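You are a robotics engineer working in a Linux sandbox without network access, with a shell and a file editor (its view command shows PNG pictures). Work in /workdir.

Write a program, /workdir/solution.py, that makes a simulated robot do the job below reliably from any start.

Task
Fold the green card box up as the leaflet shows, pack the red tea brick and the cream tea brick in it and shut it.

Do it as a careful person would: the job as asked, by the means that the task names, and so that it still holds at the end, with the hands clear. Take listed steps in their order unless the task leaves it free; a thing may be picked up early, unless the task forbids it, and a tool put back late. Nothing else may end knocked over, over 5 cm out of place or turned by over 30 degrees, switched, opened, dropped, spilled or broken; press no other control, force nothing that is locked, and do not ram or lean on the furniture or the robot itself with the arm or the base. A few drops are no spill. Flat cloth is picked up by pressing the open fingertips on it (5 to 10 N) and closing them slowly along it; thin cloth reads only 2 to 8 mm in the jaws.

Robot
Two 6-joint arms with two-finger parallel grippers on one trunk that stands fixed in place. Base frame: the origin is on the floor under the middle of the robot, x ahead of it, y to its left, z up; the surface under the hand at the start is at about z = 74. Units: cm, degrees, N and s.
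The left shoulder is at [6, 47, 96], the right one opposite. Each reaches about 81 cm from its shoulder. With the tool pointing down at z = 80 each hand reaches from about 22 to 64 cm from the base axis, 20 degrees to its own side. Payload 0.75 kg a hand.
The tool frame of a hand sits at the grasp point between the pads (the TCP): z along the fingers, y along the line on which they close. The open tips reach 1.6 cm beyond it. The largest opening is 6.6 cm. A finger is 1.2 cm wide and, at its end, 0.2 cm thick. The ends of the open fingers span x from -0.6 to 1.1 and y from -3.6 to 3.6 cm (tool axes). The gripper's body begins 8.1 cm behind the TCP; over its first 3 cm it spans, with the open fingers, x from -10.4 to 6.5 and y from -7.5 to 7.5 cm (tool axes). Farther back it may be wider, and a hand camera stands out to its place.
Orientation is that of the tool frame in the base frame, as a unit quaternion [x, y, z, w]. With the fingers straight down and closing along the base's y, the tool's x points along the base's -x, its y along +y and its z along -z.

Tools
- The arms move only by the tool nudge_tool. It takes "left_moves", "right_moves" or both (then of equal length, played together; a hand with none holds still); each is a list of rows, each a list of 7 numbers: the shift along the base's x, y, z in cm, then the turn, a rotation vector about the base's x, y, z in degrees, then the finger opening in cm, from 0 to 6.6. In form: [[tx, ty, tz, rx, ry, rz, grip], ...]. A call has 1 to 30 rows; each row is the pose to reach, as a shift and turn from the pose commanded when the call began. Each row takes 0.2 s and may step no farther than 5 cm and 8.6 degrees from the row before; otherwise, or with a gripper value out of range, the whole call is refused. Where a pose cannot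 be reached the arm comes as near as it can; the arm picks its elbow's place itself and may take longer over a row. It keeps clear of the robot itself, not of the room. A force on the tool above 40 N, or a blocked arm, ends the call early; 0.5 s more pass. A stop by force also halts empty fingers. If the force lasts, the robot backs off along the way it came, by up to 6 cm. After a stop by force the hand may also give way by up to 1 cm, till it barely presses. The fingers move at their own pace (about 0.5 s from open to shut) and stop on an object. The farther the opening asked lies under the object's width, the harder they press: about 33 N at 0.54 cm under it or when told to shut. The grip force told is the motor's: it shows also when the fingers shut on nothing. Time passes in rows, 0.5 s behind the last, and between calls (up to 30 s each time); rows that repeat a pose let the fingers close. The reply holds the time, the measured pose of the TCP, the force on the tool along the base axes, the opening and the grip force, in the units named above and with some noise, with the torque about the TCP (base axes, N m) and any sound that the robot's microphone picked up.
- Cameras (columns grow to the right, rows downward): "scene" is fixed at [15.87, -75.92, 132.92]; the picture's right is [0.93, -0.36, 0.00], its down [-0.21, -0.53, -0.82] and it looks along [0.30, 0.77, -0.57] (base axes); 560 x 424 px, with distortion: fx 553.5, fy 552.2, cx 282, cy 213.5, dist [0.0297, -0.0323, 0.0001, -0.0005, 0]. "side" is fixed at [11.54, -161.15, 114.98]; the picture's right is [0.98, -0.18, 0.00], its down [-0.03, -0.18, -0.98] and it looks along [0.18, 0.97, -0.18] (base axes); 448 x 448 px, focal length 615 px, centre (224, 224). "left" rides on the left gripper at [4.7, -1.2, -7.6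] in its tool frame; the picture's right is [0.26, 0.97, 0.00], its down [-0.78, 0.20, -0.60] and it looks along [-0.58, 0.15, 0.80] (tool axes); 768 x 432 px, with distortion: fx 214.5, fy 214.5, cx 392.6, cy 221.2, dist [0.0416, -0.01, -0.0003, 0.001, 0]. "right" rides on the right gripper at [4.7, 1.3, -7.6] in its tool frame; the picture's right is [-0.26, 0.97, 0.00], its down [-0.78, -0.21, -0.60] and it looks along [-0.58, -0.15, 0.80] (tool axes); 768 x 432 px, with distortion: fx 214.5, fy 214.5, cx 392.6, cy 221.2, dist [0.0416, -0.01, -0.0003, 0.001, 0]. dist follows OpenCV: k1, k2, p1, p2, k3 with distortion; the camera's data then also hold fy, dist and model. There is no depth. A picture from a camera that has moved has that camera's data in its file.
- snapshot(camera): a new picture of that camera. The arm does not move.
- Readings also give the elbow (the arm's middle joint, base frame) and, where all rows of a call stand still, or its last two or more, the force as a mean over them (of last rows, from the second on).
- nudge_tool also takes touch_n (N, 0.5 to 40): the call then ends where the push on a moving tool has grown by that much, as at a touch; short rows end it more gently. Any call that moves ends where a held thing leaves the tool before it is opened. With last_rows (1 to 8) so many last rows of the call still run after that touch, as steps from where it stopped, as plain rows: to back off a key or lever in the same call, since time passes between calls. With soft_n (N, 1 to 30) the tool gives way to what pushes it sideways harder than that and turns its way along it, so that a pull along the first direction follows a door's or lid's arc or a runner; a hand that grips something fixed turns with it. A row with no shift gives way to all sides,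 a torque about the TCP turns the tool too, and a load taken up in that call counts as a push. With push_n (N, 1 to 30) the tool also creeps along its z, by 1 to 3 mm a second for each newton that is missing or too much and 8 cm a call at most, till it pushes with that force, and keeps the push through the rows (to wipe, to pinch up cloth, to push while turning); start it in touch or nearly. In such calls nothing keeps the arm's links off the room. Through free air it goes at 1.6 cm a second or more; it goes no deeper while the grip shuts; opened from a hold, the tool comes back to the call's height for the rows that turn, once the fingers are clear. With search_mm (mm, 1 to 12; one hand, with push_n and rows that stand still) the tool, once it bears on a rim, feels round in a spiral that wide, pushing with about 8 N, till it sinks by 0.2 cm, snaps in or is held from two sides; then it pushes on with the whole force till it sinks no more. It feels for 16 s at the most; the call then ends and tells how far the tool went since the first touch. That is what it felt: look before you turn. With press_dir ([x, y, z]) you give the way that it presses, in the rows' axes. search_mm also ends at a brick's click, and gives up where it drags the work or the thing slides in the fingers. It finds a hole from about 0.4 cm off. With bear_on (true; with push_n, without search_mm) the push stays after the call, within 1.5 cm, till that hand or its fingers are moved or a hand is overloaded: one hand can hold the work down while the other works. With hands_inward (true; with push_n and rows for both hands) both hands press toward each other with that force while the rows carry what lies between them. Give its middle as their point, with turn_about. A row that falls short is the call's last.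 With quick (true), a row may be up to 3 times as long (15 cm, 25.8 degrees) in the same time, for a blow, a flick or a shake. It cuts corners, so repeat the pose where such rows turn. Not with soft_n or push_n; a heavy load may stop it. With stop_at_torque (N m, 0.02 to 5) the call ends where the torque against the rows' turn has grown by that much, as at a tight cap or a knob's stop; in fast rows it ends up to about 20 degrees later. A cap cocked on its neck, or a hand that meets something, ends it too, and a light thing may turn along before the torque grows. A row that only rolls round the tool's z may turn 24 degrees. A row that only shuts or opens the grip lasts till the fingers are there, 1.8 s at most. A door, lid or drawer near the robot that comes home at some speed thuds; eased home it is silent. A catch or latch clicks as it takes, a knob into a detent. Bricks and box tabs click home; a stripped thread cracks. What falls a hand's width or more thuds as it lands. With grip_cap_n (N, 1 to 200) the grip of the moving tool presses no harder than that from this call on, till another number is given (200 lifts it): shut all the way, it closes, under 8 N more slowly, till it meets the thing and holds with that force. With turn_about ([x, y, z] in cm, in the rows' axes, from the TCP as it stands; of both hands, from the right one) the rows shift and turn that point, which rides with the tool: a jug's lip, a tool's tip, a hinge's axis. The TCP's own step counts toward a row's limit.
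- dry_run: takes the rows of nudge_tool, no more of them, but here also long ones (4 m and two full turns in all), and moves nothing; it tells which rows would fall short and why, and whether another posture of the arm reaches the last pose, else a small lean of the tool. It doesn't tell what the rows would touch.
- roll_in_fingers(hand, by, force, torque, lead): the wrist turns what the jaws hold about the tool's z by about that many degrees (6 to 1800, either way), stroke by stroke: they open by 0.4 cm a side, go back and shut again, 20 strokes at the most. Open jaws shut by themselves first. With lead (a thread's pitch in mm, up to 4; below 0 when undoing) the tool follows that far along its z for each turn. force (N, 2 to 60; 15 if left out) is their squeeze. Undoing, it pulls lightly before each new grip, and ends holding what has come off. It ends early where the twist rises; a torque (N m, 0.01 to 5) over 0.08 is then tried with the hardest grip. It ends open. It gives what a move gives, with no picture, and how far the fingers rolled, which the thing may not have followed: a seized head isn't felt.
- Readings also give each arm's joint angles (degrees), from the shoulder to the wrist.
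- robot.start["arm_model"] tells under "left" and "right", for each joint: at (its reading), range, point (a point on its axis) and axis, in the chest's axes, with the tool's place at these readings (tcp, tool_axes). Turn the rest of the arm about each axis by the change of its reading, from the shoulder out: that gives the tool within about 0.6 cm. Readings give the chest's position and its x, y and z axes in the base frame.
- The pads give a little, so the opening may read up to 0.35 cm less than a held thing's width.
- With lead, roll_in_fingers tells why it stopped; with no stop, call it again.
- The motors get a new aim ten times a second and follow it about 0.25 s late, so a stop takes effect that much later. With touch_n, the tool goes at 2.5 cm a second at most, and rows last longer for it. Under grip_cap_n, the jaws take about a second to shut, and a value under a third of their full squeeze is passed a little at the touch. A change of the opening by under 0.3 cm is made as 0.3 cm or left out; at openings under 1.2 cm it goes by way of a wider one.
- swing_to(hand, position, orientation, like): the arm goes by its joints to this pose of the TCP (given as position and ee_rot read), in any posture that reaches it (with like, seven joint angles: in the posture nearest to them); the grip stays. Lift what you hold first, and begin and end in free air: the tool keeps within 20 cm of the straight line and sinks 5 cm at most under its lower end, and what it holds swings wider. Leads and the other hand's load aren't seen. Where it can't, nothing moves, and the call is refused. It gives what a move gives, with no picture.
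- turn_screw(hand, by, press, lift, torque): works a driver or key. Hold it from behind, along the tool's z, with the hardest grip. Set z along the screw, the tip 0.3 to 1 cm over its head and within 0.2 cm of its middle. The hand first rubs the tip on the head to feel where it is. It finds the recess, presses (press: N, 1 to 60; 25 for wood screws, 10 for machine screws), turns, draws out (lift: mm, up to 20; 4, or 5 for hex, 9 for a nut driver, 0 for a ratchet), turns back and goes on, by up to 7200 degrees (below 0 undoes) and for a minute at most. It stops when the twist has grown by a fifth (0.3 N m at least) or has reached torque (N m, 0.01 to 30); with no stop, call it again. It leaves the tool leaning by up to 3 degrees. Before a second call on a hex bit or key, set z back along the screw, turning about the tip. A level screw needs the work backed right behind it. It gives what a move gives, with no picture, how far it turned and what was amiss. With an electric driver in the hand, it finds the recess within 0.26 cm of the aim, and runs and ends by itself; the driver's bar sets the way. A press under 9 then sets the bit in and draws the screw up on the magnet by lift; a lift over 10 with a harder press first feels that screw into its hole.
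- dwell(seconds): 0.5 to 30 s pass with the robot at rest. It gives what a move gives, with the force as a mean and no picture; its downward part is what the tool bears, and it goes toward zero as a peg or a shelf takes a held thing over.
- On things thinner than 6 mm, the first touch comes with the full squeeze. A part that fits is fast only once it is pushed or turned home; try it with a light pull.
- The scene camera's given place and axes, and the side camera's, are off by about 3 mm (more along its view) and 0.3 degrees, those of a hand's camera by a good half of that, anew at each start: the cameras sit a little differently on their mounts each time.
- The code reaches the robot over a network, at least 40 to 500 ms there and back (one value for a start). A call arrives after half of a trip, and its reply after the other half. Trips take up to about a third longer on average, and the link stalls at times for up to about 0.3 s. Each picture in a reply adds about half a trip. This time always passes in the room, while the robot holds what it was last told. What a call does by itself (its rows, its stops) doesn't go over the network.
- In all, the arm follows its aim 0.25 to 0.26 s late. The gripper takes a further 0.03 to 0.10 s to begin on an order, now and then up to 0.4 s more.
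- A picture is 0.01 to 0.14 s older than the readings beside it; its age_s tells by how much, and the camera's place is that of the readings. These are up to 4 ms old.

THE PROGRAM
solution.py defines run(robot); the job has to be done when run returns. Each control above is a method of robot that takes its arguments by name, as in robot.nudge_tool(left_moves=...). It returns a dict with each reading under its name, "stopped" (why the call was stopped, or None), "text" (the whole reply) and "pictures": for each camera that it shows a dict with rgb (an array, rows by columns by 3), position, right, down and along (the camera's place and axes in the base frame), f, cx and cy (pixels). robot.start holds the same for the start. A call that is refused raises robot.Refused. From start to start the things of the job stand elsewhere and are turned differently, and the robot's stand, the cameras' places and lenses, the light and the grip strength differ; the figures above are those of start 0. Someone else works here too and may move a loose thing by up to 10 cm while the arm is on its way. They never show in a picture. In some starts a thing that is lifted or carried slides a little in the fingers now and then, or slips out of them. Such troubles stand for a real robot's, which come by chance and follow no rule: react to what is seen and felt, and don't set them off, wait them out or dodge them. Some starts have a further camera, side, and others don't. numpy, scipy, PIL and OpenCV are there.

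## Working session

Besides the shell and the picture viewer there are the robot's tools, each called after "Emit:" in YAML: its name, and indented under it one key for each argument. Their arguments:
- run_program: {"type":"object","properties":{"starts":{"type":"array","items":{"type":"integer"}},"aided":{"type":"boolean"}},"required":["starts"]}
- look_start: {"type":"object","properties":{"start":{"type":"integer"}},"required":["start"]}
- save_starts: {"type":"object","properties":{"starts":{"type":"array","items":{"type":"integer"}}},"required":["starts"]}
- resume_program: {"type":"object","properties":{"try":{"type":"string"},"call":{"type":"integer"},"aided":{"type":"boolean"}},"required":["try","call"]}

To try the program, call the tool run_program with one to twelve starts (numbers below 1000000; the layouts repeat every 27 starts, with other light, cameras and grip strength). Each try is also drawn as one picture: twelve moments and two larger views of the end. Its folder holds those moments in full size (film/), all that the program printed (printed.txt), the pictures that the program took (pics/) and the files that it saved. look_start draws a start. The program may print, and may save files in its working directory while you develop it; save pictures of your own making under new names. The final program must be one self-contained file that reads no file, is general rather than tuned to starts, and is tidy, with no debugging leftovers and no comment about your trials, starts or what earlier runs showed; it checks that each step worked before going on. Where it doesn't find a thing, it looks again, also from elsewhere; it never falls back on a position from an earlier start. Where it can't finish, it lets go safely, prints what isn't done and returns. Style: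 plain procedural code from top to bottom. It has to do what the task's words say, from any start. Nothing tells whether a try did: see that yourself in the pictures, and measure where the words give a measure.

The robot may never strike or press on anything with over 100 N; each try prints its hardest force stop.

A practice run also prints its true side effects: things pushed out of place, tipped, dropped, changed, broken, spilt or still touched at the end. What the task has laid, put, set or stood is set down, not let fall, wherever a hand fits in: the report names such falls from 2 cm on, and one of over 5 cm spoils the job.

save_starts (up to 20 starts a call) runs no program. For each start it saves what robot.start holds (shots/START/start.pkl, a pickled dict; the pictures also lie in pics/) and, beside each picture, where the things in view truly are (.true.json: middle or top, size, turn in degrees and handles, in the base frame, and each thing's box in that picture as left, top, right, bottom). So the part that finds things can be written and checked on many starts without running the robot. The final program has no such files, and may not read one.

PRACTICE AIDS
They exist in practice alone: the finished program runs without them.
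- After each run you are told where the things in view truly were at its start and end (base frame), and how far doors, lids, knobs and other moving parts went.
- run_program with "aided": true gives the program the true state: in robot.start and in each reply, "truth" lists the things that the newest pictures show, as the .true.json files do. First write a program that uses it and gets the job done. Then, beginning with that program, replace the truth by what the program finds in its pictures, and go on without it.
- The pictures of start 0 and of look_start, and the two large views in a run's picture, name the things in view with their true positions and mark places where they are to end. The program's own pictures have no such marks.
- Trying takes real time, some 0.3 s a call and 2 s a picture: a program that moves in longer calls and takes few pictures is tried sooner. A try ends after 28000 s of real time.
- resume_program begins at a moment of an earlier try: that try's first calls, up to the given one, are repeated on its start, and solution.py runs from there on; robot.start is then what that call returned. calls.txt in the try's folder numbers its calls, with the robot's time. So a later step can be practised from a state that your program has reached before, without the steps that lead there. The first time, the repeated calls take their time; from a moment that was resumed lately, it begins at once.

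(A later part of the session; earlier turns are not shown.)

Emit:
run_program:
  starts: [61,65,66,69,70,72,73,74,75,76,77,80]
  aided: true

```text
start 61: the program ran to its end; ended at 1247 s after 569 calls; force stops 0; side effects: tea brick black on the floor; picture: runs/086_start61/film.png
truly, at the start (base frame, cm): green card box middle [32.4, 14.6, 74.1], turned 57.0 degrees; tea brick middle [57.6, -12.3, 74.8], turned -172.0 degrees; green card box inside top [32.3, 14.7, 74.3], turned 57.0 degrees; tea brick middle [55.6, -0.6, 74.8], turned -158.0 degrees; green card box right side middle [37.8, 22.8, 74.1], turned to 0.0 degrees (shut 90.0, open 0.0); green card box right front ear middle [45.4, 17.7, 74.1], turned to -0.0 degrees (shut 90.0, open 0.0); green card box front wall middle [40.0, 9.7, 74.1], turned to -0.0 degrees (shut 90.0, open 0.0); green card box right back ear middle [30.3, 27.6, 74.1], turned to 0.0 degrees (shut 90.0, open 0.0); green card box wall top middle [42.0, 8.4, 74.1], turned to -0.0 degrees (shut 90.0, open 0.0); green card box back wall middle [24.9, 19.5, 74.1], turned to -0.0 degrees (shut 90.0, open 0.0); green card box inner wall middle [43.9, 7.1, 74.1], turned to 0.0 degrees (shut 90.0, open 0.0); green card box left side middle [27.1, 6.5, 74.1], turned to 0.0 degrees (shut 90.0, open 0.0); green card box left front ear middle [34.8, 1.5, 74.1], turned to -0.0 degrees (shut 90.0, open 0.0); green card box left back ear middle [19.7, 11.4, 74.1], turned to 0.0 degrees (shut 90.0, open 0.0); green card box right lid wing middle [22.4, 31.6, 74.1], turned to 0.0 degrees (shut 90.0, open 0.0); green card box lid middle [17.9, 24.2, 74.1], turned to 0.0 degrees (shut 90.0, open 0.0)
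truly, at the end (base frame, cm): green card box middle [40.2, 6.5, 74.2], turned 36.0 degrees; tea brick middle [53.4, -45.3, 0.8], turned -54.0 degrees; green card box inside top [40.1, 6.7, 74.3], turned 36.0 degrees; tea brick middle [62.0, -23.3, 74.8], turned -158.0 degrees; green card box lid flap middle [25.2, 27.1, 74.2], turned to 0.0 degrees (shut 90.0, open 0.0); green card box right lid wing middle [36.9, 25.9, 74.2], turned to 0.1 degrees (shut 90.0, open 0.0); green card box lid middle [30.0, 20.6, 74.2], turned to -0.0 degrees (shut 90.0, open 0.0); green card box right back ear middle [40.9, 15.3, 76.6], turned to 87.4 degrees (shut 90.0, open 0.0); green card box left lid wing middle [22.7, 15.7, 74.2], turned to 0.1 degrees (shut 90.0, open 0.0); green card box back wall middle [34.9, 13.8, 74.2], turned to 0.0 degrees (shut 90.0, open 0.0); green card box left back ear middle [31.8, 8.6, 76.5], turned to 87.8 degrees (shut 90.0, open 0.0); green card box right side middle [46.7, 11.3, 76.2], turned to 79.1 degrees (shut 90.0, open 0.0); green card box left side middle [33.8, 1.9, 76.2], turned to 82.7 degrees (shut 90.0, open 0.0); green card box left front ear middle [39.9, -2.1, 76.5], turned to 85.2 degrees (shut 90.0, open 0.0); box leaflet middle [64.3, 42.4, 87.3], turned -49.0 degrees; green card box inner wall middle [47.9, -4.0, 77.1], turned to 0.9 degrees (shut 90.0, open 0.0)
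truly, parts that move: green card box right side turns from 90 (shut) to 0 (open) degrees: 0 at the start, 0 to 136 on the way, 79.1 at the end; green card box right front ear turns from 90 (shut) to 0 (open) degrees: -0 at the start, -3.4 to 143 on the way, 85.1 at the end; green card box front wall turns from 90 (shut) to 0 (open) degrees: -0 at the start, -1.3 to 54.8 on the way, 25.4 at the end; green card box right back ear turns from 90 (shut) to 0 (open) degrees: 0 at the start, -3.4 to 146.9 on the way, 87.4 at the end; green card box wall top turns from 90 (shut) to 0 (open) degrees: -0 at the start, -0.3 to 10.8 on the way, 0.8 at the end; green card box back wall turns from 90 (shut) to 0 (open) degrees: -0 at the start, -0.3 to 0.3 on the way, 0 at the end; green card box inner wall turns from 90 (shut) to 0 (open) degrees: 0 at the start, -0.1 to 9.5 on the way, 0.9 at the end; green card box left side turns from 90 (shut) to 0 (open) degrees: 0 at the start, 0 to 139.3 on the way, 82.7 at the end
Stopped: the top of the front wall is not creased. Not done: make the front wall, fold the wings and the flap, raise the back wall, pack the red brick, pack the cream brick, shut the lid.

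start 65: the program ran to its end; ended at 1838 s after 753 calls; force stops 0; side effects: none; picture: runs/086_start65/film.png
truly, at the start (base frame, cm): green card box middle [47.8, -0.2, 74.1], turned -12.0 degrees; tea brick middle [37.6, -34.7, 74.8], turned 93.0 degrees; green card box inside top [47.9, 0.0, 74.3], turned -12.0 degrees; tea brick middle [49.3, -32.3, 74.8], turned -127.0 degrees; green card box inner wall middle [45.0, -13.6, 74.1], turned to 0.0 degrees (shut 90.0, open 0.0); green card box wall top middle [45.5, -11.3, 74.1], turned to -0.0 degrees (shut 90.0, open 0.0); green card box front wall middle [46.0, -9.0, 74.1], turned to -0.0 degrees (shut 90.0, open 0.0); green card box left side middle [38.3, 1.8, 74.1], turned to 0.0 degrees (shut 90.0, open 0.0); green card box left front ear middle [36.5, -7.2, 74.1], turned to -0.0 degrees (shut 90.0, open 0.0); green card box right front ear middle [55.5, -11.1, 74.1], turned to -0.0 degrees (shut 90.0, open 0.0); green card box left back ear middle [40.2, 10.5, 74.1], turned to 0.0 degrees (shut 90.0, open 0.0); green card box back wall middle [49.7, 8.6, 74.1], turned to -0.0 degrees (shut 90.0, open 0.0); green card box left lid wing middle [42.9, 18.9, 74.1], turned to 0.0 degrees (shut 90.0, open 0.0); green card box right side middle [57.3, -2.2, 74.1], turned to 0.0 degrees (shut 90.0, open 0.0); green card box lid middle [51.4, 16.9, 74.1], turned to 0.0 degrees (shut 90.0, open 0.0); green card box right back ear middle [59.1, 6.5, 74.1], turned to 0.0 degrees (shut 90.0, open 0.0)
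truly, at the end (base frame, cm): green card box middle [44.0, 6.7, 74.1], turned 20.0 degrees; tea brick middle [42.5, 10.2, 75.1], turned -161.0 degrees; green card box inside top [44.0, 6.8, 74.3], turned 20.0 degrees; tea brick middle [44.6, 4.9, 75.1], turned 22.0 degrees; green card box left back ear middle [36.8, 11.1, 76.2], turned to 89.3 degrees (shut 90.0, open 0.0); green card box back wall middle [41.7, 13.3, 76.2], turned to 86.9 degrees (shut 90.0, open 0.0); green card box right back ear middle [46.8, 14.7, 76.2], turned to 89.3 degrees (shut 90.0, open 0.0); green card box lid middle [43.8, 7.3, 78.3], turned to 92.9 degrees (shut 90.0, open 0.0); green card box left lid wing middle [37.1, 4.7, 76.7], turned to 91.8 degrees (shut 90.0, open 0.0); green card box left side middle [36.8, 4.1, 76.2], turned to 89.6 degrees (shut 90.0, open 0.0); green card box right lid wing middle [50.6, 9.5, 76.8], turned to 93.5 degrees (shut 90.0, open 0.0); green card box right side middle [51.2, 9.2, 76.2], turned to 89.6 degrees (shut 90.0, open 0.0); green card box left front ear middle [41.4, -1.3, 76.2], turned to 89.5 degrees (shut 90.0, open 0.0); green card box wall top middle [46.2, 0.4, 78.3], turned to 81.7 degrees (shut 90.0, open 0.0); green card box lid flap middle [46.0, 1.2, 76.7], turned to 86.4 degrees (shut 90.0, open 0.0); green card box inner wall middle [46.1, 0.8, 76.3], turned to 97.2 degrees (shut 90.0, open 0.0)
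truly, parts that move: green card box inner wall turns from 90 (shut) to 0 (open) degrees: 0 at the start, -1 to 107 on the way, 97.2 at the end; green card box wall top turns from 90 (shut) to 0 (open) degrees: -0 at the start, -1.3 to 106.4 on the way, 81.7 at the end; green card box front wall turns from 90 (shut) to 0 (open) degrees: -0 at the start, -2.3 to 90.8 on the way, 89.3 at the end; green card box left side turns from 90 (shut) to 0 (open) degrees: 0 at the start, 0 to 138.2 on the way, 89.6 at the end; green card box left front ear turns from 90 (shut) to 0 (open) degrees: -0 at the start, -8.1 to 141.8 on the way, 89.5 at the end; green card box right front ear turns from 90 (shut) to 0 (open) degrees: -0 at the start, -5.3 to 146.3 on the way, 89.5 at the end; green card box left back ear turns from 90 (shut) to 0 (open) degrees: 0 at the start, -8.1 to 146.5 on the way, 89.3 at the end; green card box back wall turns from 90 (shut) to 0 (open) degrees: -0 at the start, -0.3 to 90.7 on the way, 86.9 at the end

start 66: the program ran to its end; ended at 1582 s after 764 calls; force stops 0; side effects: none; picture: runs/086_start66/film.png
truly, at the start (base frame, cm): green card box middle [31.3, 13.3, 74.1], turned 56.0 degrees; tea brick middle [51.8, -3.8, 74.8], turned 111.0 degrees; green card box inside top [31.2, 13.4, 74.3], turned 56.0 degrees; tea brick middle [55.3, 10.6, 74.8], turned -129.0 degrees; green card box right side middle [36.8, 21.3, 74.1], turned to 0.0 degrees (shut 90.0, open 0.0); box leaflet middle [61.9, 37.9, 87.3], turned -62.0 degrees; green card box right back ear middle [29.4, 26.3, 74.1], turned to 0.0 degrees (shut 90.0, open 0.0); green card box right front ear middle [44.3, 16.2, 74.1], turned to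 -0.0 degrees (shut 90.0, open 0.0); green card box right lid wing middle [21.6, 30.4, 74.1], turned to 0.0 degrees (shut 90.0, open 0.0); green card box back wall middle [23.9, 18.3, 74.1], turned to -0.0 degrees (shut 90.0, open 0.0); green card box front wall middle [38.8, 8.2, 74.1], turned to -0.0 degrees (shut 90.0, open 0.0); green card box lid middle [16.9, 23.1, 74.1], turned to 0.0 degrees (shut 90.0, open 0.0); green card box wall top middle [40.7, 6.9, 74.1], turned to -0.0 degrees (shut 90.0, open 0.0); green card box inner wall middle [42.7, 5.6, 74.1], turned to 0.0 degrees (shut 90.0, open 0.0); green card box left side middle [25.9, 5.2, 74.1], turned to 0.0 degrees (shut 90.0, open 0.0); green card box lid flap middle [10.3, 27.5, 74.1], turned to 0.0 degrees (shut 90.0, open 0.0)
truly, at the end (base frame, cm): green card box middle [44.2, 5.8, 74.1], turned 18.0 degrees; tea brick middle [42.8, 9.5, 75.1], turned -163.0 degrees; green card box inside top [44.2, 6.0, 74.3], turned 18.0 degrees; tea brick middle [44.8, 4.0, 75.1], turned -162.0 degrees; green card box left back ear middle [37.1, 10.4, 76.2], turned to 89.3 degrees (shut 90.0, open 0.0); green card box back wall middle [42.0, 12.5, 76.2], turned to 86.9 degrees (shut 90.0, open 0.0); green card box right back ear middle [47.2, 13.8, 76.2], turned to 89.3 degrees (shut 90.0, open 0.0); box leaflet middle [61.9, 37.9, 87.3], turned -62.0 degrees; green card box lid middle [44.0, 6.5, 78.3], turned to 92.8 degrees (shut 90.0, open 0.0); green card box left lid wing middle [37.3, 4.0, 76.8], turned to 91.8 degrees (shut 90.0, open 0.0); green card box left side middle [36.9, 3.4, 76.2], turned to 89.5 degrees (shut 90.0, open 0.0); green card box right lid wing middle [50.9, 8.5, 76.8],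 turned to 91.4 degrees (shut 90.0, open 0.0); green card box right side middle [51.5, 8.2, 76.2], turned to 89.6 degrees (shut 90.0, open 0.0); green card box left front ear middle [41.5, -2.0, 76.2], turned to 89.5 degrees (shut 90.0, open 0.0); green card box wall top middle [46.3, -0.5, 78.3], turned to 81.4 degrees (shut 90.0, open 0.0); green card box front wall middle [46.4, -0.8, 76.2], turned to 89.3 degrees (shut 90.0, open 0.0)
truly, parts that move: green card box right side turns from 90 (shut) to 0 (open) degrees: 0 at the start, 0 to 137.6 on the way, 89.6 at the end; green card box right back ear turns from 90 (shut) to 0 (open) degrees: 0 at the start, -6.8 to 146.3 on the way, 89.3 at the end; green card box right front ear turns from 90 (shut) to 0 (open) degrees: -0 at the start, -6.9 to 146.5 on the way, 89.5 at the end; green card box right lid wing turns from 90 (shut) to 0 (open) degrees: 0 at the start, 0 to 154.1 on the way, 91.4 at the end; green card box back wall turns from 90 (shut) to 0 (open) degrees: -0 at the start, -0.3 to 90.8 on the way, 86.9 at the end; green card box front wall turns from 90 (shut) to 0 (open) degrees: -0 at the start, -3 to 91 on the way, 89.3 at the end; green card box lid turns from 90 (shut) to 0 (open) degrees: 0 at the start, -0.2 to 92.8 on the way, 92.8 at the end; green card box wall top turns from 90 (shut) to 0 (open) degrees: -0 at the start, -1.3 to 103.1 on the way, 81.4 at the end

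start 69: the program ran to its end; ended at 1058 s after 598 calls; force stops 0; side effects: none; picture: runs/086_start69/film.png
truly, at the start (base frame, cm): green card box middle [44.3, 1.5, 74.1], turned -8.0 degrees; tea brick middle [42.3, -27.4, 74.8], turned -71.0 degrees; green card box inside top [44.3, 1.7, 74.3], turned -8.0 degrees; tea brick middle [58.2, -27.2, 74.8], turned -93.0 degrees; green card box inner wall middle [42.4, -12.1, 74.1], turned to 0.0 degrees (shut 90.0, open 0.0); green card box wall top middle [42.7, -9.8, 74.1], turned to -0.0 degrees (shut 90.0, open 0.0); green card box left side middle [34.6, 2.8, 74.1], turned to 0.0 degrees (shut 90.0, open 0.0); green card box left back ear middle [35.9, 11.6, 74.1], turned to 0.0 degrees (shut 90.0, open 0.0); green card box right front ear middle [52.6, -8.9, 74.1], turned to -0.0 degrees (shut 90.0, open 0.0); green card box front wall middle [43.0, -7.4, 74.1], turned to -0.0 degrees (shut 90.0, open 0.0); green card box left front ear middle [33.4, -6.2, 74.1], turned to -0.0 degrees (shut 90.0, open 0.0); green card box left lid wing middle [38.0, 20.2, 74.1], turned to 0.0 degrees (shut 90.0, open 0.0); green card box back wall middle [45.5, 10.4, 74.1], turned to -0.0 degrees (shut 90.0, open 0.0); green card box lid middle [46.6, 18.7, 74.1], turned to 0.0 degrees (shut 90.0, open 0.0); green card box right side middle [53.9, 0.2, 74.1], turned to 0.0 degrees (shut 90.0, open 0.0); green card box right back ear middle [55.1, 9.0, 74.1], turned to 0.0 degrees (shut 90.0, open 0.0)
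truly, at the end (base frame, cm): green card box middle [40.4, 5.6, 74.2], turned 35.0 degrees; tea brick middle [42.3, -27.4, 74.8], turned -71.0 degrees; green card box inside top [40.3, 5.7, 74.3], turned 35.0 degrees; tea brick middle [58.2, -27.2, 74.8], turned -93.0 degrees; green card box lid flap middle [25.7, 26.3, 74.1], turned to 0.0 degrees (shut 90.0, open 0.0); green card box right lid wing middle [37.3, 25.1, 74.2], turned to 0.0 degrees (shut 90.0, open 0.0); green card box lid middle [30.3, 19.8, 74.2], turned to -0.0 degrees (shut 90.0, open 0.0); green card box right back ear middle [41.2, 14.4, 76.6], turned to 87.1 degrees (shut 90.0, open 0.0); green card box left lid wing middle [23.0, 14.9, 74.2], turned to 0.0 degrees (shut 90.0, open 0.0); green card box back wall middle [35.2, 12.9, 74.2], turned to 0.0 degrees (shut 90.0, open 0.0); green card box left back ear middle [31.8, 7.7, 76.6], turned to 87.3 degrees (shut 90.0, open 0.0); green card box right side middle [47.0, 10.2, 76.2], turned to 79.2 degrees (shut 90.0, open 0.0); green card box left front ear middle [39.8, -3.2, 76.7], turned to 85.7 degrees (shut 90.0, open 0.0); green card box left side middle [33.8, 0.9, 76.2], turned to 78.3 degrees (shut 90.0, open 0.0); green card box inner wall middle [48.4, -5.6, 74.2], turned to 0.2 degrees (shut 90.0, open 0.0); green card box right front ear middle [48.8, 3.2, 76.6], turned to 84.8 degrees (shut 90.0, open 0.0)
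truly, parts that move: green card box inner wall turns from 90 (shut) to 0 (open) degrees: 0 at the start, 0 to 7.3 on the way, 0.2 at the end; green card box wall top turns from 90 (shut) to 0 (open) degrees: -0 at the start, -0.3 to 8.2 on the way, 0 at the end; green card box left side turns from 90 (shut) to 0 (open) degrees: 0 at the start, 0 to 134.1 on the way, 78.3 at the end; green card box left back ear turns from 90 (shut) to 0 (open) degrees: 0 at the start, 0 to 146.9 on the way, 87.3 at the end; green card box right front ear turns from 90 (shut) to 0 (open) degrees: -0 at the start, -6.4 to 142.9 on the way, 84.8 at the end; green card box front wall turns from 90 (shut) to 0 (open) degrees: -0 at the start, -1.8 to 8.5 on the way, -0 at the end; green card box left front ear turns from 90 (shut) to 0 (open) degrees: -0 at the start, -0.3 to 143.9 on the way, 85.7 at the end; green card box left lid wing turns from 90 (shut) to 0 (open) degrees: 0 at the start, 0 to 0 on the way, 0 at the end
Stopped: the top of the front wall is not creased. Not done: make the front wall, fold the wings and the flap, raise the back wall, pack the red brick, pack the cream brick, shut the lid.

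start 70: the program ran to its end; ended at 1668 s after 816 calls; force stops 0; side effects: none; picture: runs/086_start70/film.png
truly, at the start (base frame, cm): green card box middle [39.8, 9.2, 74.1], turned -157.0 degrees; tea brick middle [33.9, -22.6, 74.8], turned -88.0 degrees; green card box inside top [39.9, 9.1, 74.3], turned -157.0 degrees; tea brick middle [60.5, -26.6, 74.8], turned -47.0 degrees; green card box lid flap middle [49.9, -14.1, 74.1], turned to 0.0 degrees (shut 90.0, open 0.0); green card box right lid wing middle [38.8, -10.5, 74.1], turned to 0.0 degrees (shut 90.0, open 0.0); green card box right side middle [30.9, 5.4, 74.1], turned to 0.0 degrees (shut 90.0, open 0.0); green card box right front ear middle [27.3, 13.8, 74.1], turned to -0.0 degrees (shut 90.0, open 0.0); green card box lid middle [46.7, -6.8, 74.1], turned to 0.0 degrees (shut 90.0, open 0.0); green card box right back ear middle [34.4, -2.8, 74.1], turned to 0.0 degrees (shut 90.0, open 0.0); green card box front wall middle [36.3, 17.5, 74.1], turned to -0.0 degrees (shut 90.0, open 0.0); green card box wall top middle [35.3, 19.7, 74.1], turned to -0.0 degrees (shut 90.0, open 0.0); green card box inner wall middle [34.4, 21.8, 74.1], turned to 0.0 degrees (shut 90.0, open 0.0); green card box back wall middle [43.4, 1.0, 74.1], turned to -0.0 degrees (shut 90.0, open 0.0); green card box left lid wing middle [54.8, -3.6, 74.1], turned to 0.0 degrees (shut 90.0, open 0.0); green card box left side middle [48.8, 13.0, 74.1], turned to 0.0 degrees (shut 90.0, open 0.0)
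truly, at the end (base frame, cm): green card box middle [43.5, 7.0, 74.1], turned 20.0 degrees; tea brick middle [42.2, 10.7, 75.1], turned -160.0 degrees; green card box inside top [43.5, 7.1, 74.3], turned 20.0 degrees; tea brick middle [43.8, 5.1, 75.1], turned 22.0 degrees; green card box left back ear middle [36.3, 11.3, 76.2], turned to 89.3 degrees (shut 90.0, open 0.0); green card box back wall middle [41.1, 13.6, 76.2], turned to 87.0 degrees (shut 90.0, open 0.0); green card box right back ear middle [46.3, 15.0, 76.2], turned to 89.3 degrees (shut 90.0, open 0.0); green card box lid middle [43.3, 7.6, 78.1], turned to 94.5 degrees (shut 90.0, open 0.0); green card box left lid wing middle [36.7, 5.0, 76.5], turned to 93.1 degrees (shut 90.0, open 0.0); green card box left side middle [36.4, 4.3, 76.2], turned to 89.6 degrees (shut 90.0, open 0.0); green card box right lid wing middle [50.1, 9.9, 76.5], turned to 92.6 degrees (shut 90.0, open 0.0); green card box right side middle [50.7, 9.6, 76.2], turned to 89.6 degrees (shut 90.0, open 0.0); green card box left front ear middle [41.1, -1.0, 76.2], turned to 89.5 degrees (shut 90.0, open 0.0); green card box wall top middle [45.8, 0.8, 78.3], turned to 82.1 degrees (shut 90.0, open 0.0); green card box lid flap middle [45.5, 1.6, 76.3], turned to 85.0 degrees (shut 90.0, open 0.0); green card box inner wall middle [45.7, 1.1, 76.3], turned to 96.8 degrees (shut 90.0, open 0.0)
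truly, parts that move: green card box lid flap turns from 90 (shut) to 0 (open) degrees: 0 at the start, 0 to 125.2 on the way, 85 at the end; green card box right lid wing turns from 90 (shut) to 0 (open) degrees: 0 at the start, 0 to 156.1 on the way, 92.6 at the end; green card box right side turns from 90 (shut) to 0 (open) degrees: 0 at the start, 0 to 138 on the way, 89.6 at the end; green card box right front ear turns from 90 (shut) to 0 (open) degrees: -0 at the start, -7.7 to 144.9 on the way, 89.5 at the end; green card box lid turns from 90 (shut) to 0 (open) degrees: 0 at the start, -0.3 to 94.5 on the way, 94.5 at the end; green card box right back ear turns from 90 (shut) to 0 (open) degrees: 0 at the start, -7.7 to 146.5 on the way, 89.3 at the end; green card box front wall turns from 90 (shut) to 0 (open) degrees: -0 at the start, -1.6 to 90.8 on the way, 89.3 at the end; green card box wall top turns from 90 (shut) to 0 (open) degrees: -0 at the start, -1.5 to 103.6 on the way, 82.1 at the end

start 72: the program ran to its end; ended at 1389 s after 710 calls; force stops 0; side effects: none; picture: runs/086_start72/film.png
truly, at the start (base frame, cm): green card box middle [33.6, 0.4, 74.1], turned 34.0 degrees; tea brick middle [56.5, -34.9, 74.8], turned -24.0 degrees; green card box inside top [33.5, 0.5, 74.3], turned 34.0 degrees; tea brick middle [34.8, -23.2, 74.8], turned -101.0 degrees; green card box back wall middle [28.6, 7.9, 74.1], turned to -0.0 degrees (shut 90.0, open 0.0); green card box right side middle [41.7, 5.8, 74.1], turned to 0.0 degrees (shut 90.0, open 0.0); green card box right back ear middle [36.7, 13.2, 74.1], turned to 0.0 degrees (shut 90.0, open 0.0); green card box front wall middle [38.5, -7.1, 74.1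], turned to -0.0 degrees (shut 90.0, open 0.0); green card box left side middle [25.5, -5.0, 74.1], turned to 0.0 degrees (shut 90.0, open 0.0); green card box right front ear middle [46.7, -1.9, 74.1], turned to -0.0 degrees (shut 90.0, open 0.0); green card box left back ear middle [20.6, 2.5, 74.1], turned to 0.0 degrees (shut 90.0, open 0.0); green card box wall top middle [39.8, -9.1, 74.1], turned to -0.0 degrees (shut 90.0, open 0.0); green card box lid middle [23.9, 14.9, 74.1], turned to -0.0 degrees (shut 90.0, open 0.0); green card box right lid wing middle [31.1, 20.0, 74.1], turned to 0.0 degrees (shut 90.0, open 0.0); green card box inner wall middle [41.1, -11.0, 74.1], turned to 0.0 degrees (shut 90.0, open 0.0); green card box left front ear middle [30.5, -12.6, 74.1], turned to -0.0 degrees (shut 90.0, open 0.0)
truly, at the end (base frame, cm): green card box middle [43.8, 6.5, 74.1], turned 20.0 degrees; tea brick middle [42.9, 10.1, 75.1], turned 19.0 degrees; green card box inside top [43.8, 6.6, 74.3], turned 20.0 degrees; tea brick middle [44.3, 4.7, 75.1], turned 20.0 degrees; green card box back wall middle [41.4, 13.1, 76.2], turned to 86.9 degrees (shut 90.0, open 0.0); green card box left back ear middle [36.5, 10.8, 76.2], turned to 89.3 degrees (shut 90.0, open 0.0); green card box right back ear middle [46.5, 14.5, 76.2], turned to 89.3 degrees (shut 90.0, open 0.0); green card box lid middle [43.6, 7.2, 78.3], turned to 92.9 degrees (shut 90.0, open 0.0); green card box left lid wing middle [37.1, 4.5, 76.7], turned to 95.7 degrees (shut 90.0, open 0.0); green card box left side middle [36.6, 3.8, 76.2], turned to 89.6 degrees (shut 90.0, open 0.0); green card box right lid wing middle [50.3, 9.4, 76.7], turned to 95.0 degrees (shut 90.0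, open 0.0); green card box right side middle [51.0, 9.2, 76.2], turned to 89.6 degrees (shut 90.0, open 0.0); green card box left front ear middle [41.3, -1.5, 76.2], turned to 89.5 degrees (shut 90.0, open 0.0); green card box wall top middle [46.1, 0.3, 78.3], turned to 81.8 degrees (shut 90.0, open 0.0); green card box lid flap middle [45.8, 1.1, 76.7], turned to 86.4 degrees (shut 90.0, open 0.0); green card box front wall middle [46.2, 0.0, 76.2], turned to 89.3 degrees (shut 90.0, open 0.0)
truly, parts that move: green card box back wall turns from 90 (shut) to 0 (open) degrees: -0 at the start, -1 to 90.8 on the way, 86.9 at the end; green card box right side turns from 90 (shut) to 0 (open) degrees: 0 at the start, 0 to 137.8 on the way, 89.6 at the end; green card box right back ear turns from 90 (shut) to 0 (open) degrees: 0 at the start, -7.2 to 146.3 on the way, 89.3 at the end; green card box front wall turns from 90 (shut) to 0 (open) degrees: -0 at the start, -1.3 to 90.7 on the way, 89.3 at the end; green card box left side turns from 90 (shut) to 0 (open) degrees: 0 at the start, 0 to 139.4 on the way, 89.6 at the end; green card box right front ear turns from 90 (shut) to 0 (open) degrees: -0 at the start, -7.2 to 144.3 on the way, 89.5 at the end; green card box left back ear turns from 90 (shut) to 0 (open) degrees: 0 at the start, -10.8 to 146.7 on the way, 89.3 at the end; green card box wall top turns from 90 (shut) to 0 (open) degrees: -0 at the start, -0.2 to 104 on the way, 81.8 at the end

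start 73: the program ran to its end; ended at 1517 s after 703 calls; force stops 0; side effects: none; picture: runs/086_start73/film.png
truly, at the start (base frame, cm): green card box middle [35.7, 18.2, 74.1], turned 71.0 degrees; tea brick middle [53.0, -0.8, 74.8], turned -149.0 degrees; green card box inside top [35.6, 18.3, 74.3], turned 71.0 degrees; tea brick middle [60.3, -17.8, 74.8], turned -140.0 degrees; green card box right side middle [38.8, 27.4, 74.1], turned to 0.0 degrees (shut 90.0, open 0.0); green card box back wall middle [27.2, 21.1, 74.1], turned to -0.0 degrees (shut 90.0, open 0.0); green card box right back ear middle [30.4, 30.2, 74.1], turned to 0.0 degrees (shut 90.0, open 0.0); green card box front wall middle [44.2, 15.3, 74.1], turned to -0.0 degrees (shut 90.0, open 0.0); green card box right front ear middle [47.5, 24.5, 74.1], turned to -0.0 degrees (shut 90.0, open 0.0); green card box left side middle [32.6, 9.0, 74.1], turned to 0.0 degrees (shut 90.0, open 0.0); green card box wall top middle [46.5, 14.6, 74.1], turned to -0.0 degrees (shut 90.0, open 0.0); green card box left back ear middle [24.2, 11.9, 74.1], turned to 0.0 degrees (shut 90.0, open 0.0); green card box inner wall middle [48.7, 13.8, 74.1], turned to 0.0 degrees (shut 90.0, open 0.0); green card box lid middle [19.2, 23.8, 74.1], turned to 0.0 degrees (shut 90.0, open 0.0); green card box left front ear middle [41.3, 6.1, 74.1], turned to -0.0 degrees (shut 90.0, open 0.0); green card box right lid wing middle [21.8, 32.1, 74.1], turned to 0.0 degrees (shut 90.0, open 0.0)
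truly, at the end (base frame, cm): green card box middle [43.0, 6.3, 74.1], turned 18.0 degrees; tea brick middle [42.1, 10.1, 75.1], turned -162.0 degrees; green card box inside top [42.9, 6.4, 74.3], turned 18.0 degrees; tea brick middle [43.1, 4.4, 75.1], turned -160.0 degrees; green card box left back ear middle [35.8, 10.9, 76.2], turned to 89.3 degrees (shut 90.0, open 0.0); green card box back wall middle [40.8, 13.0, 76.2], turned to 86.9 degrees (shut 90.0, open 0.0); green card box lid middle [42.8, 7.0, 78.2], turned to 93.3 degrees (shut 90.0, open 0.0); green card box left lid wing middle [36.0, 4.5, 76.7], turned to 91.4 degrees (shut 90.0, open 0.0); green card box left side middle [35.7, 3.9, 76.2], turned to 89.6 degrees (shut 90.0, open 0.0); box leaflet middle [63.6, 38.9, 87.3], turned -59.0 degrees; green card box right lid wing middle [49.6, 9.0, 76.7], turned to 93.0 degrees (shut 90.0, open 0.0); green card box right side middle [50.3, 8.7, 76.2], turned to 89.6 degrees (shut 90.0, open 0.0); green card box left front ear middle [40.2, -1.6, 76.2], turned to 89.5 degrees (shut 90.0, open 0.0); green card box wall top middle [45.1, 0.0, 78.3], turned to 80.9 degrees (shut 90.0, open 0.0); green card box lid flap middle [44.8, 0.8, 76.6], turned to 86.0 degrees (shut 90.0, open 0.0); green card box inner wall middle [44.9, 0.4, 76.3], turned to 97.9 degrees (shut 90.0, open 0.0)
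truly, parts that move: green card box right side turns from 90 (shut) to 0 (open) degrees: 0 at the start, 0 to 135.3 on the way, 89.6 at the end; green card box back wall turns from 90 (shut) to 0 (open) degrees: -0 at the start, -1 to 90.7 on the way, 86.9 at the end; green card box right back ear turns from 90 (shut) to 0 (open) degrees: 0 at the start, -2.1 to 147.5 on the way, 89.3 at the end; green card box front wall turns from 90 (shut) to 0 (open) degrees: -0 at the start, -3.1 to 91.1 on the way, 89.4 at the end; green card box right front ear turns from 90 (shut) to 0 (open) degrees: -0 at the start, -2.1 to 144.7 on the way, 89.5 at the end; green card box left side turns from 90 (shut) to 0 (open) degrees: 0 at the start, 0 to 141.6 on the way, 89.6 at the end; green card box wall top turns from 90 (shut) to 0 (open) degrees: -0 at the start, -0.2 to 98.6 on the way, 80.9 at the end; green card box left back ear turns from 90 (shut) to 0 (open) degrees: 0 at the start, -11.6 to 146.5 on the way, 89.3 at the end

start 74: the program ran to its end; ended at 1027 s after 495 calls; force stops 0; side effects: none; picture: runs/086_start74/film.png
truly, at the start (base frame, cm): green card box middle [40.9, 8.6, 74.1], turned 14.0 degrees; tea brick middle [40.4, -22.4, 74.8], turned -54.0 degrees; green card box inside top [40.9, 8.8, 74.3], turned 14.0 degrees; tea brick middle [54.5, -25.3, 74.8], turned -113.0 degrees; green card box left side middle [31.5, 6.4, 74.1], turned to 0.0 degrees (shut 90.0, open 0.0); green card box left front ear middle [33.7, -2.5, 74.1], turned to -0.0 degrees (shut 90.0, open 0.0); green card box left back ear middle [29.4, 15.0, 74.1], turned to 0.0 degrees (shut 90.0, open 0.0); green card box front wall middle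 [43.1, -0.1, 74.1], turned to -0.0 degrees (shut 90.0, open 0.0); green card box back wall middle [38.8, 17.4, 74.1], turned to -0.0 degrees (shut 90.0, open 0.0); green card box wall top middle [43.6, -2.4, 74.1], turned to -0.0 degrees (shut 90.0, open 0.0); green card box inner wall middle [44.2, -4.7, 74.1], turned to 0.0 degrees (shut 90.0, open 0.0); green card box right side middle [50.4, 10.9, 74.1], turned to 0.0 degrees (shut 90.0, open 0.0); green card box left lid wing middle [28.3, 23.8, 74.1], turned to 0.0 degrees (shut 90.0, open 0.0); green card box right front ear middle [52.5, 2.1, 74.1], turned to -0.0 degrees (shut 90.0, open 0.0); green card box right back ear middle [48.3, 19.6, 74.1], turned to 0.0 degrees (shut 90.0, open 0.0); green card box lid middle [36.8, 25.6, 74.1], turned to 0.0 degrees (shut 90.0, open 0.0)
truly, at the end (base frame, cm): green card box middle [40.0, 5.7, 74.2], turned 36.0 degrees; tea brick middle [40.4, -22.4, 74.8], turned -54.0 degrees; green card box inside top [39.9, 5.9, 74.3], turned 36.0 degrees; tea brick middle [54.5, -25.3, 74.8], turned -113.0 degrees; green card box lid flap middle [24.9, 26.2, 74.2], turned to 0.0 degrees (shut 90.0, open 0.0); green card box right lid wing middle [36.5, 25.2, 74.2], turned to 0.1 degrees (shut 90.0, open 0.0); green card box lid middle [29.6, 19.8, 74.2], turned to -0.0 degrees (shut 90.0, open 0.0); green card box right back ear middle [40.5, 14.4, 76.5], turned to 87.4 degrees (shut 90.0, open 0.0); green card box left lid wing middle [22.5, 14.8, 74.2], turned to 0.1 degrees (shut 90.0, open 0.0); green card box back wall middle [34.6, 13.0, 74.2], turned to 0.0 degrees (shut 90.0, open 0.0); green card box left back ear middle [31.5, 7.8, 76.5], turned to 87.5 degrees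 (shut 90.0, open 0.0); green card box right side middle [46.4, 10.4, 76.2], turned to 81.9 degrees (shut 90.0, open 0.0); green card box left front ear middle [39.6, -2.9, 76.5], turned to 86.9 degrees (shut 90.0, open 0.0); green card box left side middle [33.6, 1.0, 76.2], turned to 82.2 degrees (shut 90.0, open 0.0); green card box right front ear middle [48.3, 3.5, 76.5], turned to 85.3 degrees (shut 90.0, open 0.0); green card box inner wall middle [48.1, -5.3, 74.2], turned to 0.4 degrees (shut 90.0, open 0.0)
truly, parts that move: green card box left side turns from 90 (shut) to 0 (open) degrees: 0 at the start, 0 to 139 on the way, 82.2 at the end; green card box left front ear turns from 90 (shut) to 0 (open) degrees: -0 at the start, -9.9 to 146 on the way, 86.9 at the end; green card box left back ear turns from 90 (shut) to 0 (open) degrees: 0 at the start, -9.9 to 147.1 on the way, 87.5 at the end; green card box front wall turns from 90 (shut) to 0 (open) degrees: -0 at the start, -2.2 to 4 on the way, 0 at the end; green card box back wall turns from 90 (shut) to 0 (open) degrees: -0 at the start, -0.2 to 0.2 on the way, 0 at the end; green card box wall top turns from 90 (shut) to 0 (open) degrees: -0 at the start, -0.2 to 3.6 on the way, 0.2 at the end; green card box inner wall turns from 90 (shut) to 0 (open) degrees: 0 at the start, 0 to 3.1 on the way, 0.4 at the end; green card box right side turns from 90 (shut) to 0 (open) degrees: 0 at the start, 0 to 139.8 on the way, 81.9 at the end
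Stopped: the top of the front wall is not creased. Not done: make the front wall, fold the wings and the flap, raise the back wall, pack the red brick, pack the cream brick, shut the lid.

start 75: the program ran to its end; ended at 1028 s after 570 calls; force stops 0; side effects: none; picture: runs/086_start75/film.png
truly, at the start (base frame, cm): green card box middle [37.3, 22.4, 74.1], turned 22.0 degrees; tea brick middle [50.6, 2.3, 74.8], turned -117.0 degrees; green card box inside top [37.3, 22.5, 74.3], turned 22.0 degrees; tea brick middle [42.0, -4.6, 74.8], turned 135.0 degrees; green card box back wall middle [33.9, 30.7, 74.1], turned to -0.0 degrees (shut 90.0, open 0.0); green card box right side middle [46.3, 26.0, 74.1], turned to 0.0 degrees (shut 90.0, open 0.0); green card box right back ear middle [42.9, 34.3, 74.1], turned to 0.0 degrees (shut 90.0, open 0.0); green card box left front ear middle [31.8, 10.2, 74.1], turned to -0.0 degrees (shut 90.0, open 0.0); green card box left side middle [28.3, 18.7, 74.1], turned to 0.0 degrees (shut 90.0, open 0.0); green card box front wall middle [40.7, 14.0, 74.1], turned to -0.0 degrees (shut 90.0, open 0.0); green card box left back ear middle [25.0, 26.9, 74.1], turned to 0.0 degrees (shut 90.0, open 0.0); green card box inner wall middle [42.5, 9.7, 74.1], turned to 0.0 degrees (shut 90.0, open 0.0); green card box lid middle [30.7, 38.5, 74.1], turned to 0.0 degrees (shut 90.0, open 0.0); green card box right front ear middle [49.8, 17.6, 74.1], turned to -0.0 degrees (shut 90.0, open 0.0); green card box right lid wing middle [38.7, 42.0, 74.1], turned to 0.0 degrees (shut 90.0, open 0.0); green card box wall top middle [41.6, 11.8, 74.1], turned to -0.0 degrees (shut 90.0, open 0.0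)
truly, at the end (base frame, cm): green card box middle [40.1, 5.6, 74.2], turned 36.0 degrees; tea brick middle [59.7, -17.2, 74.8], turned -151.0 degrees; green card box inside top [40.0, 5.8, 74.3], turned 36.0 degrees; tea brick middle [52.9, -22.2, 74.8], turned -28.0 degrees; green card box lid flap middle [25.3, 26.3, 74.2], turned to 0.0 degrees (shut 90.0, open 0.0); green card box right lid wing middle [36.9, 25.1, 74.2], turned to 0.1 degrees (shut 90.0, open 0.0); green card box lid middle [30.0, 19.8, 74.1], turned to 0.0 degrees (shut 90.0, open 0.0); green card box right back ear middle [40.9, 14.4, 76.6], turned to 87.4 degrees (shut 90.0, open 0.0); green card box left lid wing middle [22.7, 14.9, 74.2], turned to 0.1 degrees (shut 90.0, open 0.0); green card box back wall middle [34.9, 12.9, 74.2], turned to -0.0 degrees (shut 90.0, open 0.0); green card box left back ear middle [31.7, 7.8, 76.5], turned to 87.1 degrees (shut 90.0, open 0.0); box leaflet middle [56.5, 48.4, 87.3], turned -50.0 degrees; green card box right side middle [46.7, 10.3, 76.2], turned to 79.2 degrees (shut 90.0, open 0.0); green card box left front ear middle [39.7, -2.9, 76.5], turned to 86.6 degrees (shut 90.0, open 0.0); green card box left side middle [33.7, 1.0, 76.2], turned to 82.6 degrees (shut 90.0, open 0.0); green card box inner wall middle [48.2, -5.5, 74.2], turned to -0.0 degrees (shut 90.0, open 0.0)
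truly, parts that move: green card box back wall turns from 90 (shut) to 0 (open) degrees: -0 at the start, -0.4 to 0.6 on the way, -0 at the end; green card box right side turns from 90 (shut) to 0 (open) degrees: 0 at the start, 0 to 137.9 on the way, 79.2 at the end; green card box right back ear turns from 90 (shut) to 0 (open) degrees: 0 at the start, -7.4 to 147 on the way, 87.4 at the end; green card box left front ear turns from 90 (shut) to 0 (open) degrees: -0 at the start, -9.2 to 145.7 on the way, 86.6 at the end; green card box left side turns from 90 (shut) to 0 (open) degrees: 0 at the start, 0 to 138.7 on the way, 82.6 at the end; green card box front wall turns from 90 (shut) to 0 (open) degrees: -0 at the start, -2.3 to 3.9 on the way, 0.1 at the end; green card box left back ear turns from 90 (shut) to 0 (open) degrees: 0 at the start, -9.2 to 146.5 on the way, 87.1 at the end; green card box inner wall turns from 90 (shut) to 0 (open) degrees: 0 at the start, 0 to 2.6 on the way, -0 at the end
Stopped: the top of the front wall is not creased. Not done: make the front wall, fold the wings and the flap, raise the back wall, pack the red brick, pack the cream brick, shut the lid.

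start 76: the program ran to its end; ended at 1335 s after 722 calls; force stops 0; side effects: none; picture: runs/086_start76/film.png
truly, at the start (base frame, cm): green card box middle [45.1, 0.4, 74.1], turned 15.0 degrees; tea brick middle [37.4, -23.5, 74.8], turned 120.0 degrees; green card box inside top [45.1, 0.5, 74.3], turned 15.0 degrees; tea brick middle [65.0, -18.9, 74.8], turned -94.0 degrees; green card box left back ear middle [33.5, 6.5, 74.1], turned to 0.0 degrees (shut 90.0, open 0.0); green card box left lid wing middle [32.1, 15.2, 74.1], turned to 0.0 degrees (shut 90.0, open 0.0); green card box left side middle [35.8, -2.1, 74.1], turned to 0.0 degrees (shut 90.0, open 0.0); green card box left front ear middle [38.1, -10.9, 74.1], turned to -0.0 degrees (shut 90.0, open 0.0); green card box back wall middle [42.8, 9.1, 74.1], turned to -0.0 degrees (shut 90.0, open 0.0); green card box lid middle [40.6, 17.2, 74.1], turned to 0.0 degrees (shut 90.0, open 0.0); green card box lid flap middle [38.6, 24.9, 74.1], turned to 0.0 degrees (shut 90.0, open 0.0); green card box inner wall middle [48.7, -12.9, 74.1], turned to 0.0 degrees (shut 90.0, open 0.0); green card box wall top middle [48.1, -10.6, 74.1], turned to -0.0 degrees (shut 90.0, open 0.0); green card box front wall middle [47.5, -8.3, 74.1], turned to -0.0 degrees (shut 90.0, open 0.0); green card box right lid wing middle [49.0, 19.7, 74.1], turned to 0.0 degrees (shut 90.0, open 0.0); green card box right back ear middle [52.2, 11.5, 74.1], turned to 0.0 degrees (shut 90.0, open 0.0)
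truly, at the end (base frame, cm): green card box middle [43.9, 6.4, 74.1], turned 19.0 degrees; tea brick middle [42.6, 10.0, 75.1], turned -163.0 degrees; green card box inside top [43.8, 6.6, 74.3], turned 19.0 degrees; tea brick middle [44.3, 4.8, 75.1], turned -162.0 degrees; green card box left back ear middle [36.7, 11.0, 76.2], turned to 89.3 degrees (shut 90.0, open 0.0); green card box back wall middle [41.6, 13.1, 76.2], turned to 86.9 degrees (shut 90.0, open 0.0); green card box right back ear middle [46.8, 14.4, 76.2], turned to 89.3 degrees (shut 90.0, open 0.0); green card box lid middle [43.7, 7.1, 78.2], turned to 93.5 degrees (shut 90.0, open 0.0); green card box left lid wing middle [37.0, 4.6, 76.7], turned to 92.7 degrees (shut 90.0, open 0.0); green card box left side middle [36.7, 4.0, 76.2], turned to 89.6 degrees (shut 90.0, open 0.0); green card box right lid wing middle [50.5, 9.2, 76.7], turned to 91.8 degrees (shut 90.0, open 0.0); green card box right side middle [51.2, 8.9, 76.2], turned to 89.6 degrees (shut 90.0, open 0.0); green card box left front ear middle [41.2, -1.4, 76.2], turned to 89.5 degrees (shut 90.0, open 0.0); green card box wall top middle [46.1, 0.2, 78.3], turned to 80.5 degrees (shut 90.0, open 0.0); green card box lid flap middle [45.8, 1.0, 76.5], turned to 85.9 degrees (shut 90.0, open 0.0); green card box inner wall middle [45.9, 0.6, 76.3], turned to 98.4 degrees (shut 90.0, open 0.0)
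truly, parts that move: green card box left back ear turns from 90 (shut) to 0 (open) degrees: 0 at the start, -6.8 to 146.6 on the way, 89.3 at the end; green card box left lid wing turns from 90 (shut) to 0 (open) degrees: 0 at the start, 0 to 156.5 on the way, 92.7 at the end; green card box left side turns from 90 (shut) to 0 (open) degrees: 0 at the start, 0 to 137.6 on the way, 89.6 at the end; green card box left front ear turns from 90 (shut) to 0 (open) degrees: -0 at the start, -6.8 to 141.2 on the way, 89.5 at the end; green card box back wall turns from 90 (shut) to 0 (open) degrees: -0 at the start, -1.1 to 90.7 on the way, 86.9 at the end; green card box lid turns from 90 (shut) to 0 (open) degrees: 0 at the start, -0.5 to 93.7 on the way, 93.5 at the end; green card box lid flap turns from 90 (shut) to 0 (open) degrees: 0 at the start, 0 to 127.4 on the way, 85.9 at the end; green card box inner wall turns from 90 (shut) to 0 (open) degrees: 0 at the start, 0 to 107.5 on the way, 98.4 at the end

start 77: the program ran to its end; ended at 1511 s after 722 calls; force stops 0; side effects: none; picture: runs/086_start77/film.png
truly, at the start (base frame, cm): green card box middle [47.3, 8.8, 74.1], turned 8.0 degrees; tea brick middle [47.1, -35.0, 74.8], turned 3.0 degrees; green card box inside top [47.3, 9.0, 74.3], turned 8.0 degrees; tea brick middle [45.0, -24.2, 74.8], turned 150.0 degrees; green card box left side middle [37.7, 7.4, 74.1], turned to 0.0 degrees (shut 90.0, open 0.0); green card box left back ear middle [36.4, 16.2, 74.1], turned to 0.0 degrees (shut 90.0, open 0.0); green card box left front ear middle [39.0, -1.6, 74.1], turned to -0.0 degrees (shut 90.0, open 0.0); green card box back wall middle [46.0, 17.7, 74.1],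 turned to -0.0 degrees (shut 90.0, open 0.0); green card box front wall middle [48.6, -0.1, 74.1], turned to -0.0 degrees (shut 90.0, open 0.0); green card box left lid wing middle [36.1, 25.1, 74.1], turned to 0.0 degrees (shut 90.0, open 0.0); green card box wall top middle [48.9, -2.4, 74.1], turned to -0.0 degrees (shut 90.0, open 0.0); green card box inner wall middle [49.3, -4.8, 74.1], turned to 0.0 degrees (shut 90.0, open 0.0); green card box lid middle [44.8, 26.1, 74.1], turned to 0.0 degrees (shut 90.0, open 0.0); green card box right side middle [56.9, 10.2, 74.1], turned to 0.0 degrees (shut 90.0, open 0.0); green card box right back ear middle [55.6, 19.0, 74.1], turned to 0.0 degrees (shut 90.0, open 0.0); green card box right front ear middle [58.2, 1.2, 74.1], turned to -0.0 degrees (shut 90.0, open 0.0)
truly, at the end (base frame, cm): green card box middle [44.1, 8.1, 74.1], turned 14.0 degrees; tea brick middle [42.9, 11.8, 75.1], turned 14.0 degrees; green card box inside top [44.1, 8.3, 74.3], turned 14.0 degrees; tea brick middle [44.5, 6.2, 75.1], turned 15.0 degrees; green card box left back ear middle [37.4, 13.2, 76.2], turned to 89.3 degrees (shut 90.0, open 0.0); green card box back wall middle [42.5, 14.9, 76.2], turned to 87.0 degrees (shut 90.0, open 0.0); green card box right back ear middle [47.7, 15.8, 76.2], turned to 89.3 degrees (shut 90.0, open 0.0); green card box lid middle [44.0, 8.8, 78.1], turned to 93.9 degrees (shut 90.0, open 0.0); green card box left lid wing middle [37.2, 6.9, 76.6], turned to 95.4 degrees (shut 90.0, open 0.0); green card box left side middle [36.7, 6.3, 76.2], turned to 89.6 degrees (shut 90.0, open 0.0); green card box right lid wing middle [50.9, 10.3, 76.6], turned to 93.3 degrees (shut 90.0, open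 0.0); green card box right side middle [51.6, 10.0, 76.2], turned to 89.6 degrees (shut 90.0, open 0.0); green card box wall top middle [45.7, 1.7, 78.3], turned to 83.3 degrees (shut 90.0, open 0.0); green card box lid flap middle [45.5, 2.5, 76.4], turned to 85.5 degrees (shut 90.0, open 0.0); green card box left front ear middle [40.8, 0.5, 76.2], turned to 89.5 degrees (shut 90.0, open 0.0); green card box inner wall middle [45.6, 2.1, 76.3], turned to 95.6 degrees (shut 90.0, open 0.0)
truly, parts that move: green card box left side turns from 90 (shut) to 0 (open) degrees: 0 at the start, 0 to 138 on the way, 89.6 at the end; green card box left back ear turns from 90 (shut) to 0 (open) degrees: 0 at the start, -7.7 to 146.1 on the way, 89.3 at the end; green card box left front ear turns from 90 (shut) to 0 (open) degrees: -0 at the start, -7.8 to 140.7 on the way, 89.5 at the end; green card box back wall turns from 90 (shut) to 0 (open) degrees: -0 at the start, -1.2 to 90.9 on the way, 87 at the end; green card box front wall turns from 90 (shut) to 0 (open) degrees: -0 at the start, -3.2 to 91.4 on the way, 89.3 at the end; green card box left lid wing turns from 90 (shut) to 0 (open) degrees: 0 at the start, 0 to 160.5 on the way, 95.4 at the end; green card box wall top turns from 90 (shut) to 0 (open) degrees: -0 at the start, -0.2 to 104 on the way, 83.3 at the end; green card box inner wall turns from 90 (shut) to 0 (open) degrees: 0 at the start, 0 to 107 on the way, 95.6 at the end

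start 80: the program ran to its end; ended at 1023 s after 507 calls; force stops 0; side effects: none; picture: runs/086_start80/film.png
truly, at the start (base frame, cm): green card box middle [34.7, 14.0, 74.1], turned 62.0 degrees; tea brick middle [53.5, -14.7, 74.8], turned 51.0 degrees; green card box inside top [34.5, 14.0, 74.3], turned 62.0 degrees; tea brick middle [62.1, 17.1, 74.8], turned 142.0 degrees; green card box right side middle [39.3, 22.5, 74.1], turned to 0.0 degrees (shut 90.0, open 0.0); green card box right back ear middle [31.5, 26.7, 74.1], turned to 0.0 degrees (shut 90.0, open 0.0); green card box back wall middle [26.8, 18.2, 74.1], turned to -0.0 degrees (shut 90.0, open 0.0); green card box right front ear middle [47.4, 18.1, 74.1], turned to -0.0 degrees (shut 90.0, open 0.0); green card box front wall middle [42.6, 9.7, 74.1], turned to -0.0 degrees (shut 90.0, open 0.0); green card box right lid wing middle [23.3, 30.1, 74.1], turned to 0.0 degrees (shut 90.0, open 0.0); green card box lid middle [19.4, 22.3, 74.1], turned to 0.0 degrees (shut 90.0, open 0.0); green card box wall top middle [44.7, 8.5, 74.1], turned to 0.0 degrees (shut 90.0, open 0.0); green card box left side middle [30.1, 5.4, 74.1], turned to 0.0 degrees (shut 90.0, open 0.0); green card box left back ear middle [22.3, 9.7, 74.1], turned to 0.0 degrees (shut 90.0, open 0.0); green card box inner wall middle [46.8, 7.4, 74.1], turned to 0.0 degrees (shut 90.0, open 0.0); green card box left front ear middle [38.1, 1.1, 74.1], turned to -0.0 degrees (shut 90.0, open 0.0)
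truly, at the end (base frame, cm): green card box middle [40.2, 5.7, 74.2], turned 36.0 degrees; tea brick middle [53.5, -14.7, 74.8], turned 51.0 degrees; green card box inside top [40.1, 5.9, 74.3], turned 36.0 degrees; tea brick middle [62.1, 17.1, 74.8], turned 142.0 degrees; green card box lid flap middle [25.1, 26.2, 74.2], turned to 0.0 degrees (shut 90.0, open 0.0); green card box right lid wing middle [36.8, 25.1, 74.2], turned to 0.1 degrees (shut 90.0, open 0.0); green card box lid middle [29.9, 19.8, 74.2], turned to -0.0 degrees (shut 90.0, open 0.0); green card box right back ear middle [40.8, 14.5, 76.5], turned to 86.5 degrees (shut 90.0, open 0.0); green card box left lid wing middle [22.7, 14.8, 74.2], turned to 0.1 degrees (shut 90.0, open 0.0); green card box back wall middle [34.9, 13.0, 74.2], turned to 0.0 degrees (shut 90.0, open 0.0); green card box left back ear middle [31.5, 7.6, 76.7], turned to 87.5 degrees (shut 90.0, open 0.0); green card box right side middle [46.6, 10.4, 76.2], turned to 80.9 degrees (shut 90.0, open 0.0); box leaflet middle [61.1, 42.6, 87.3], turned -53.0 degrees; green card box left front ear middle [39.6, -3.0, 76.7], turned to 86.9 degrees (shut 90.0, open 0.0); green card box left side middle [33.6, 0.9, 76.2], turned to 76.4 degrees (shut 90.0, open 0.0); green card box inner wall middle [48.3, -5.3, 74.2], turned to -0.1 degrees (shut 90.0, open 0.0)
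truly, parts that move: green card box right side turns from 90 (shut) to 0 (open) degrees: 0 at the start, 0 to 138.7 on the way, 80.9 at the end; green card box right back ear turns from 90 (shut) to 0 (open) degrees: 0 at the start, -9.2 to 145.5 on the way, 86.5 at the end; green card box back wall turns from 90 (shut) to 0 (open) degrees: -0 at the start, -0.3 to 0.7 on the way, 0 at the end; green card box right front ear turns from 90 (shut) to 0 (open) degrees: -0 at the start, -9.2 to 146.3 on the way, 87 at the end; green card box front wall turns from 90 (shut) to 0 (open) degrees: -0 at the start, -2.6 to 10.4 on the way, 0.4 at the end; green card box right lid wing turns from 90 (shut) to 0 (open) degrees: 0 at the start, 0 to 0.1 on the way, 0.1 at the end; green card box lid turns from 90 (shut) to 0 (open) degrees: 0 at the start, -0.1 to 0.3 on the way, -0 at the end; green card box wall top turns from 90 (shut) to 0 (open) degrees: 0 at the start, -0.3 to 10.8 on the way, -0.2 at the end
Stopped: the top of the front wall is not creased. Not done: make the front wall, fold the wings and the flap, raise the back wall, pack the red brick, pack the cream brick, shut the lid.
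```

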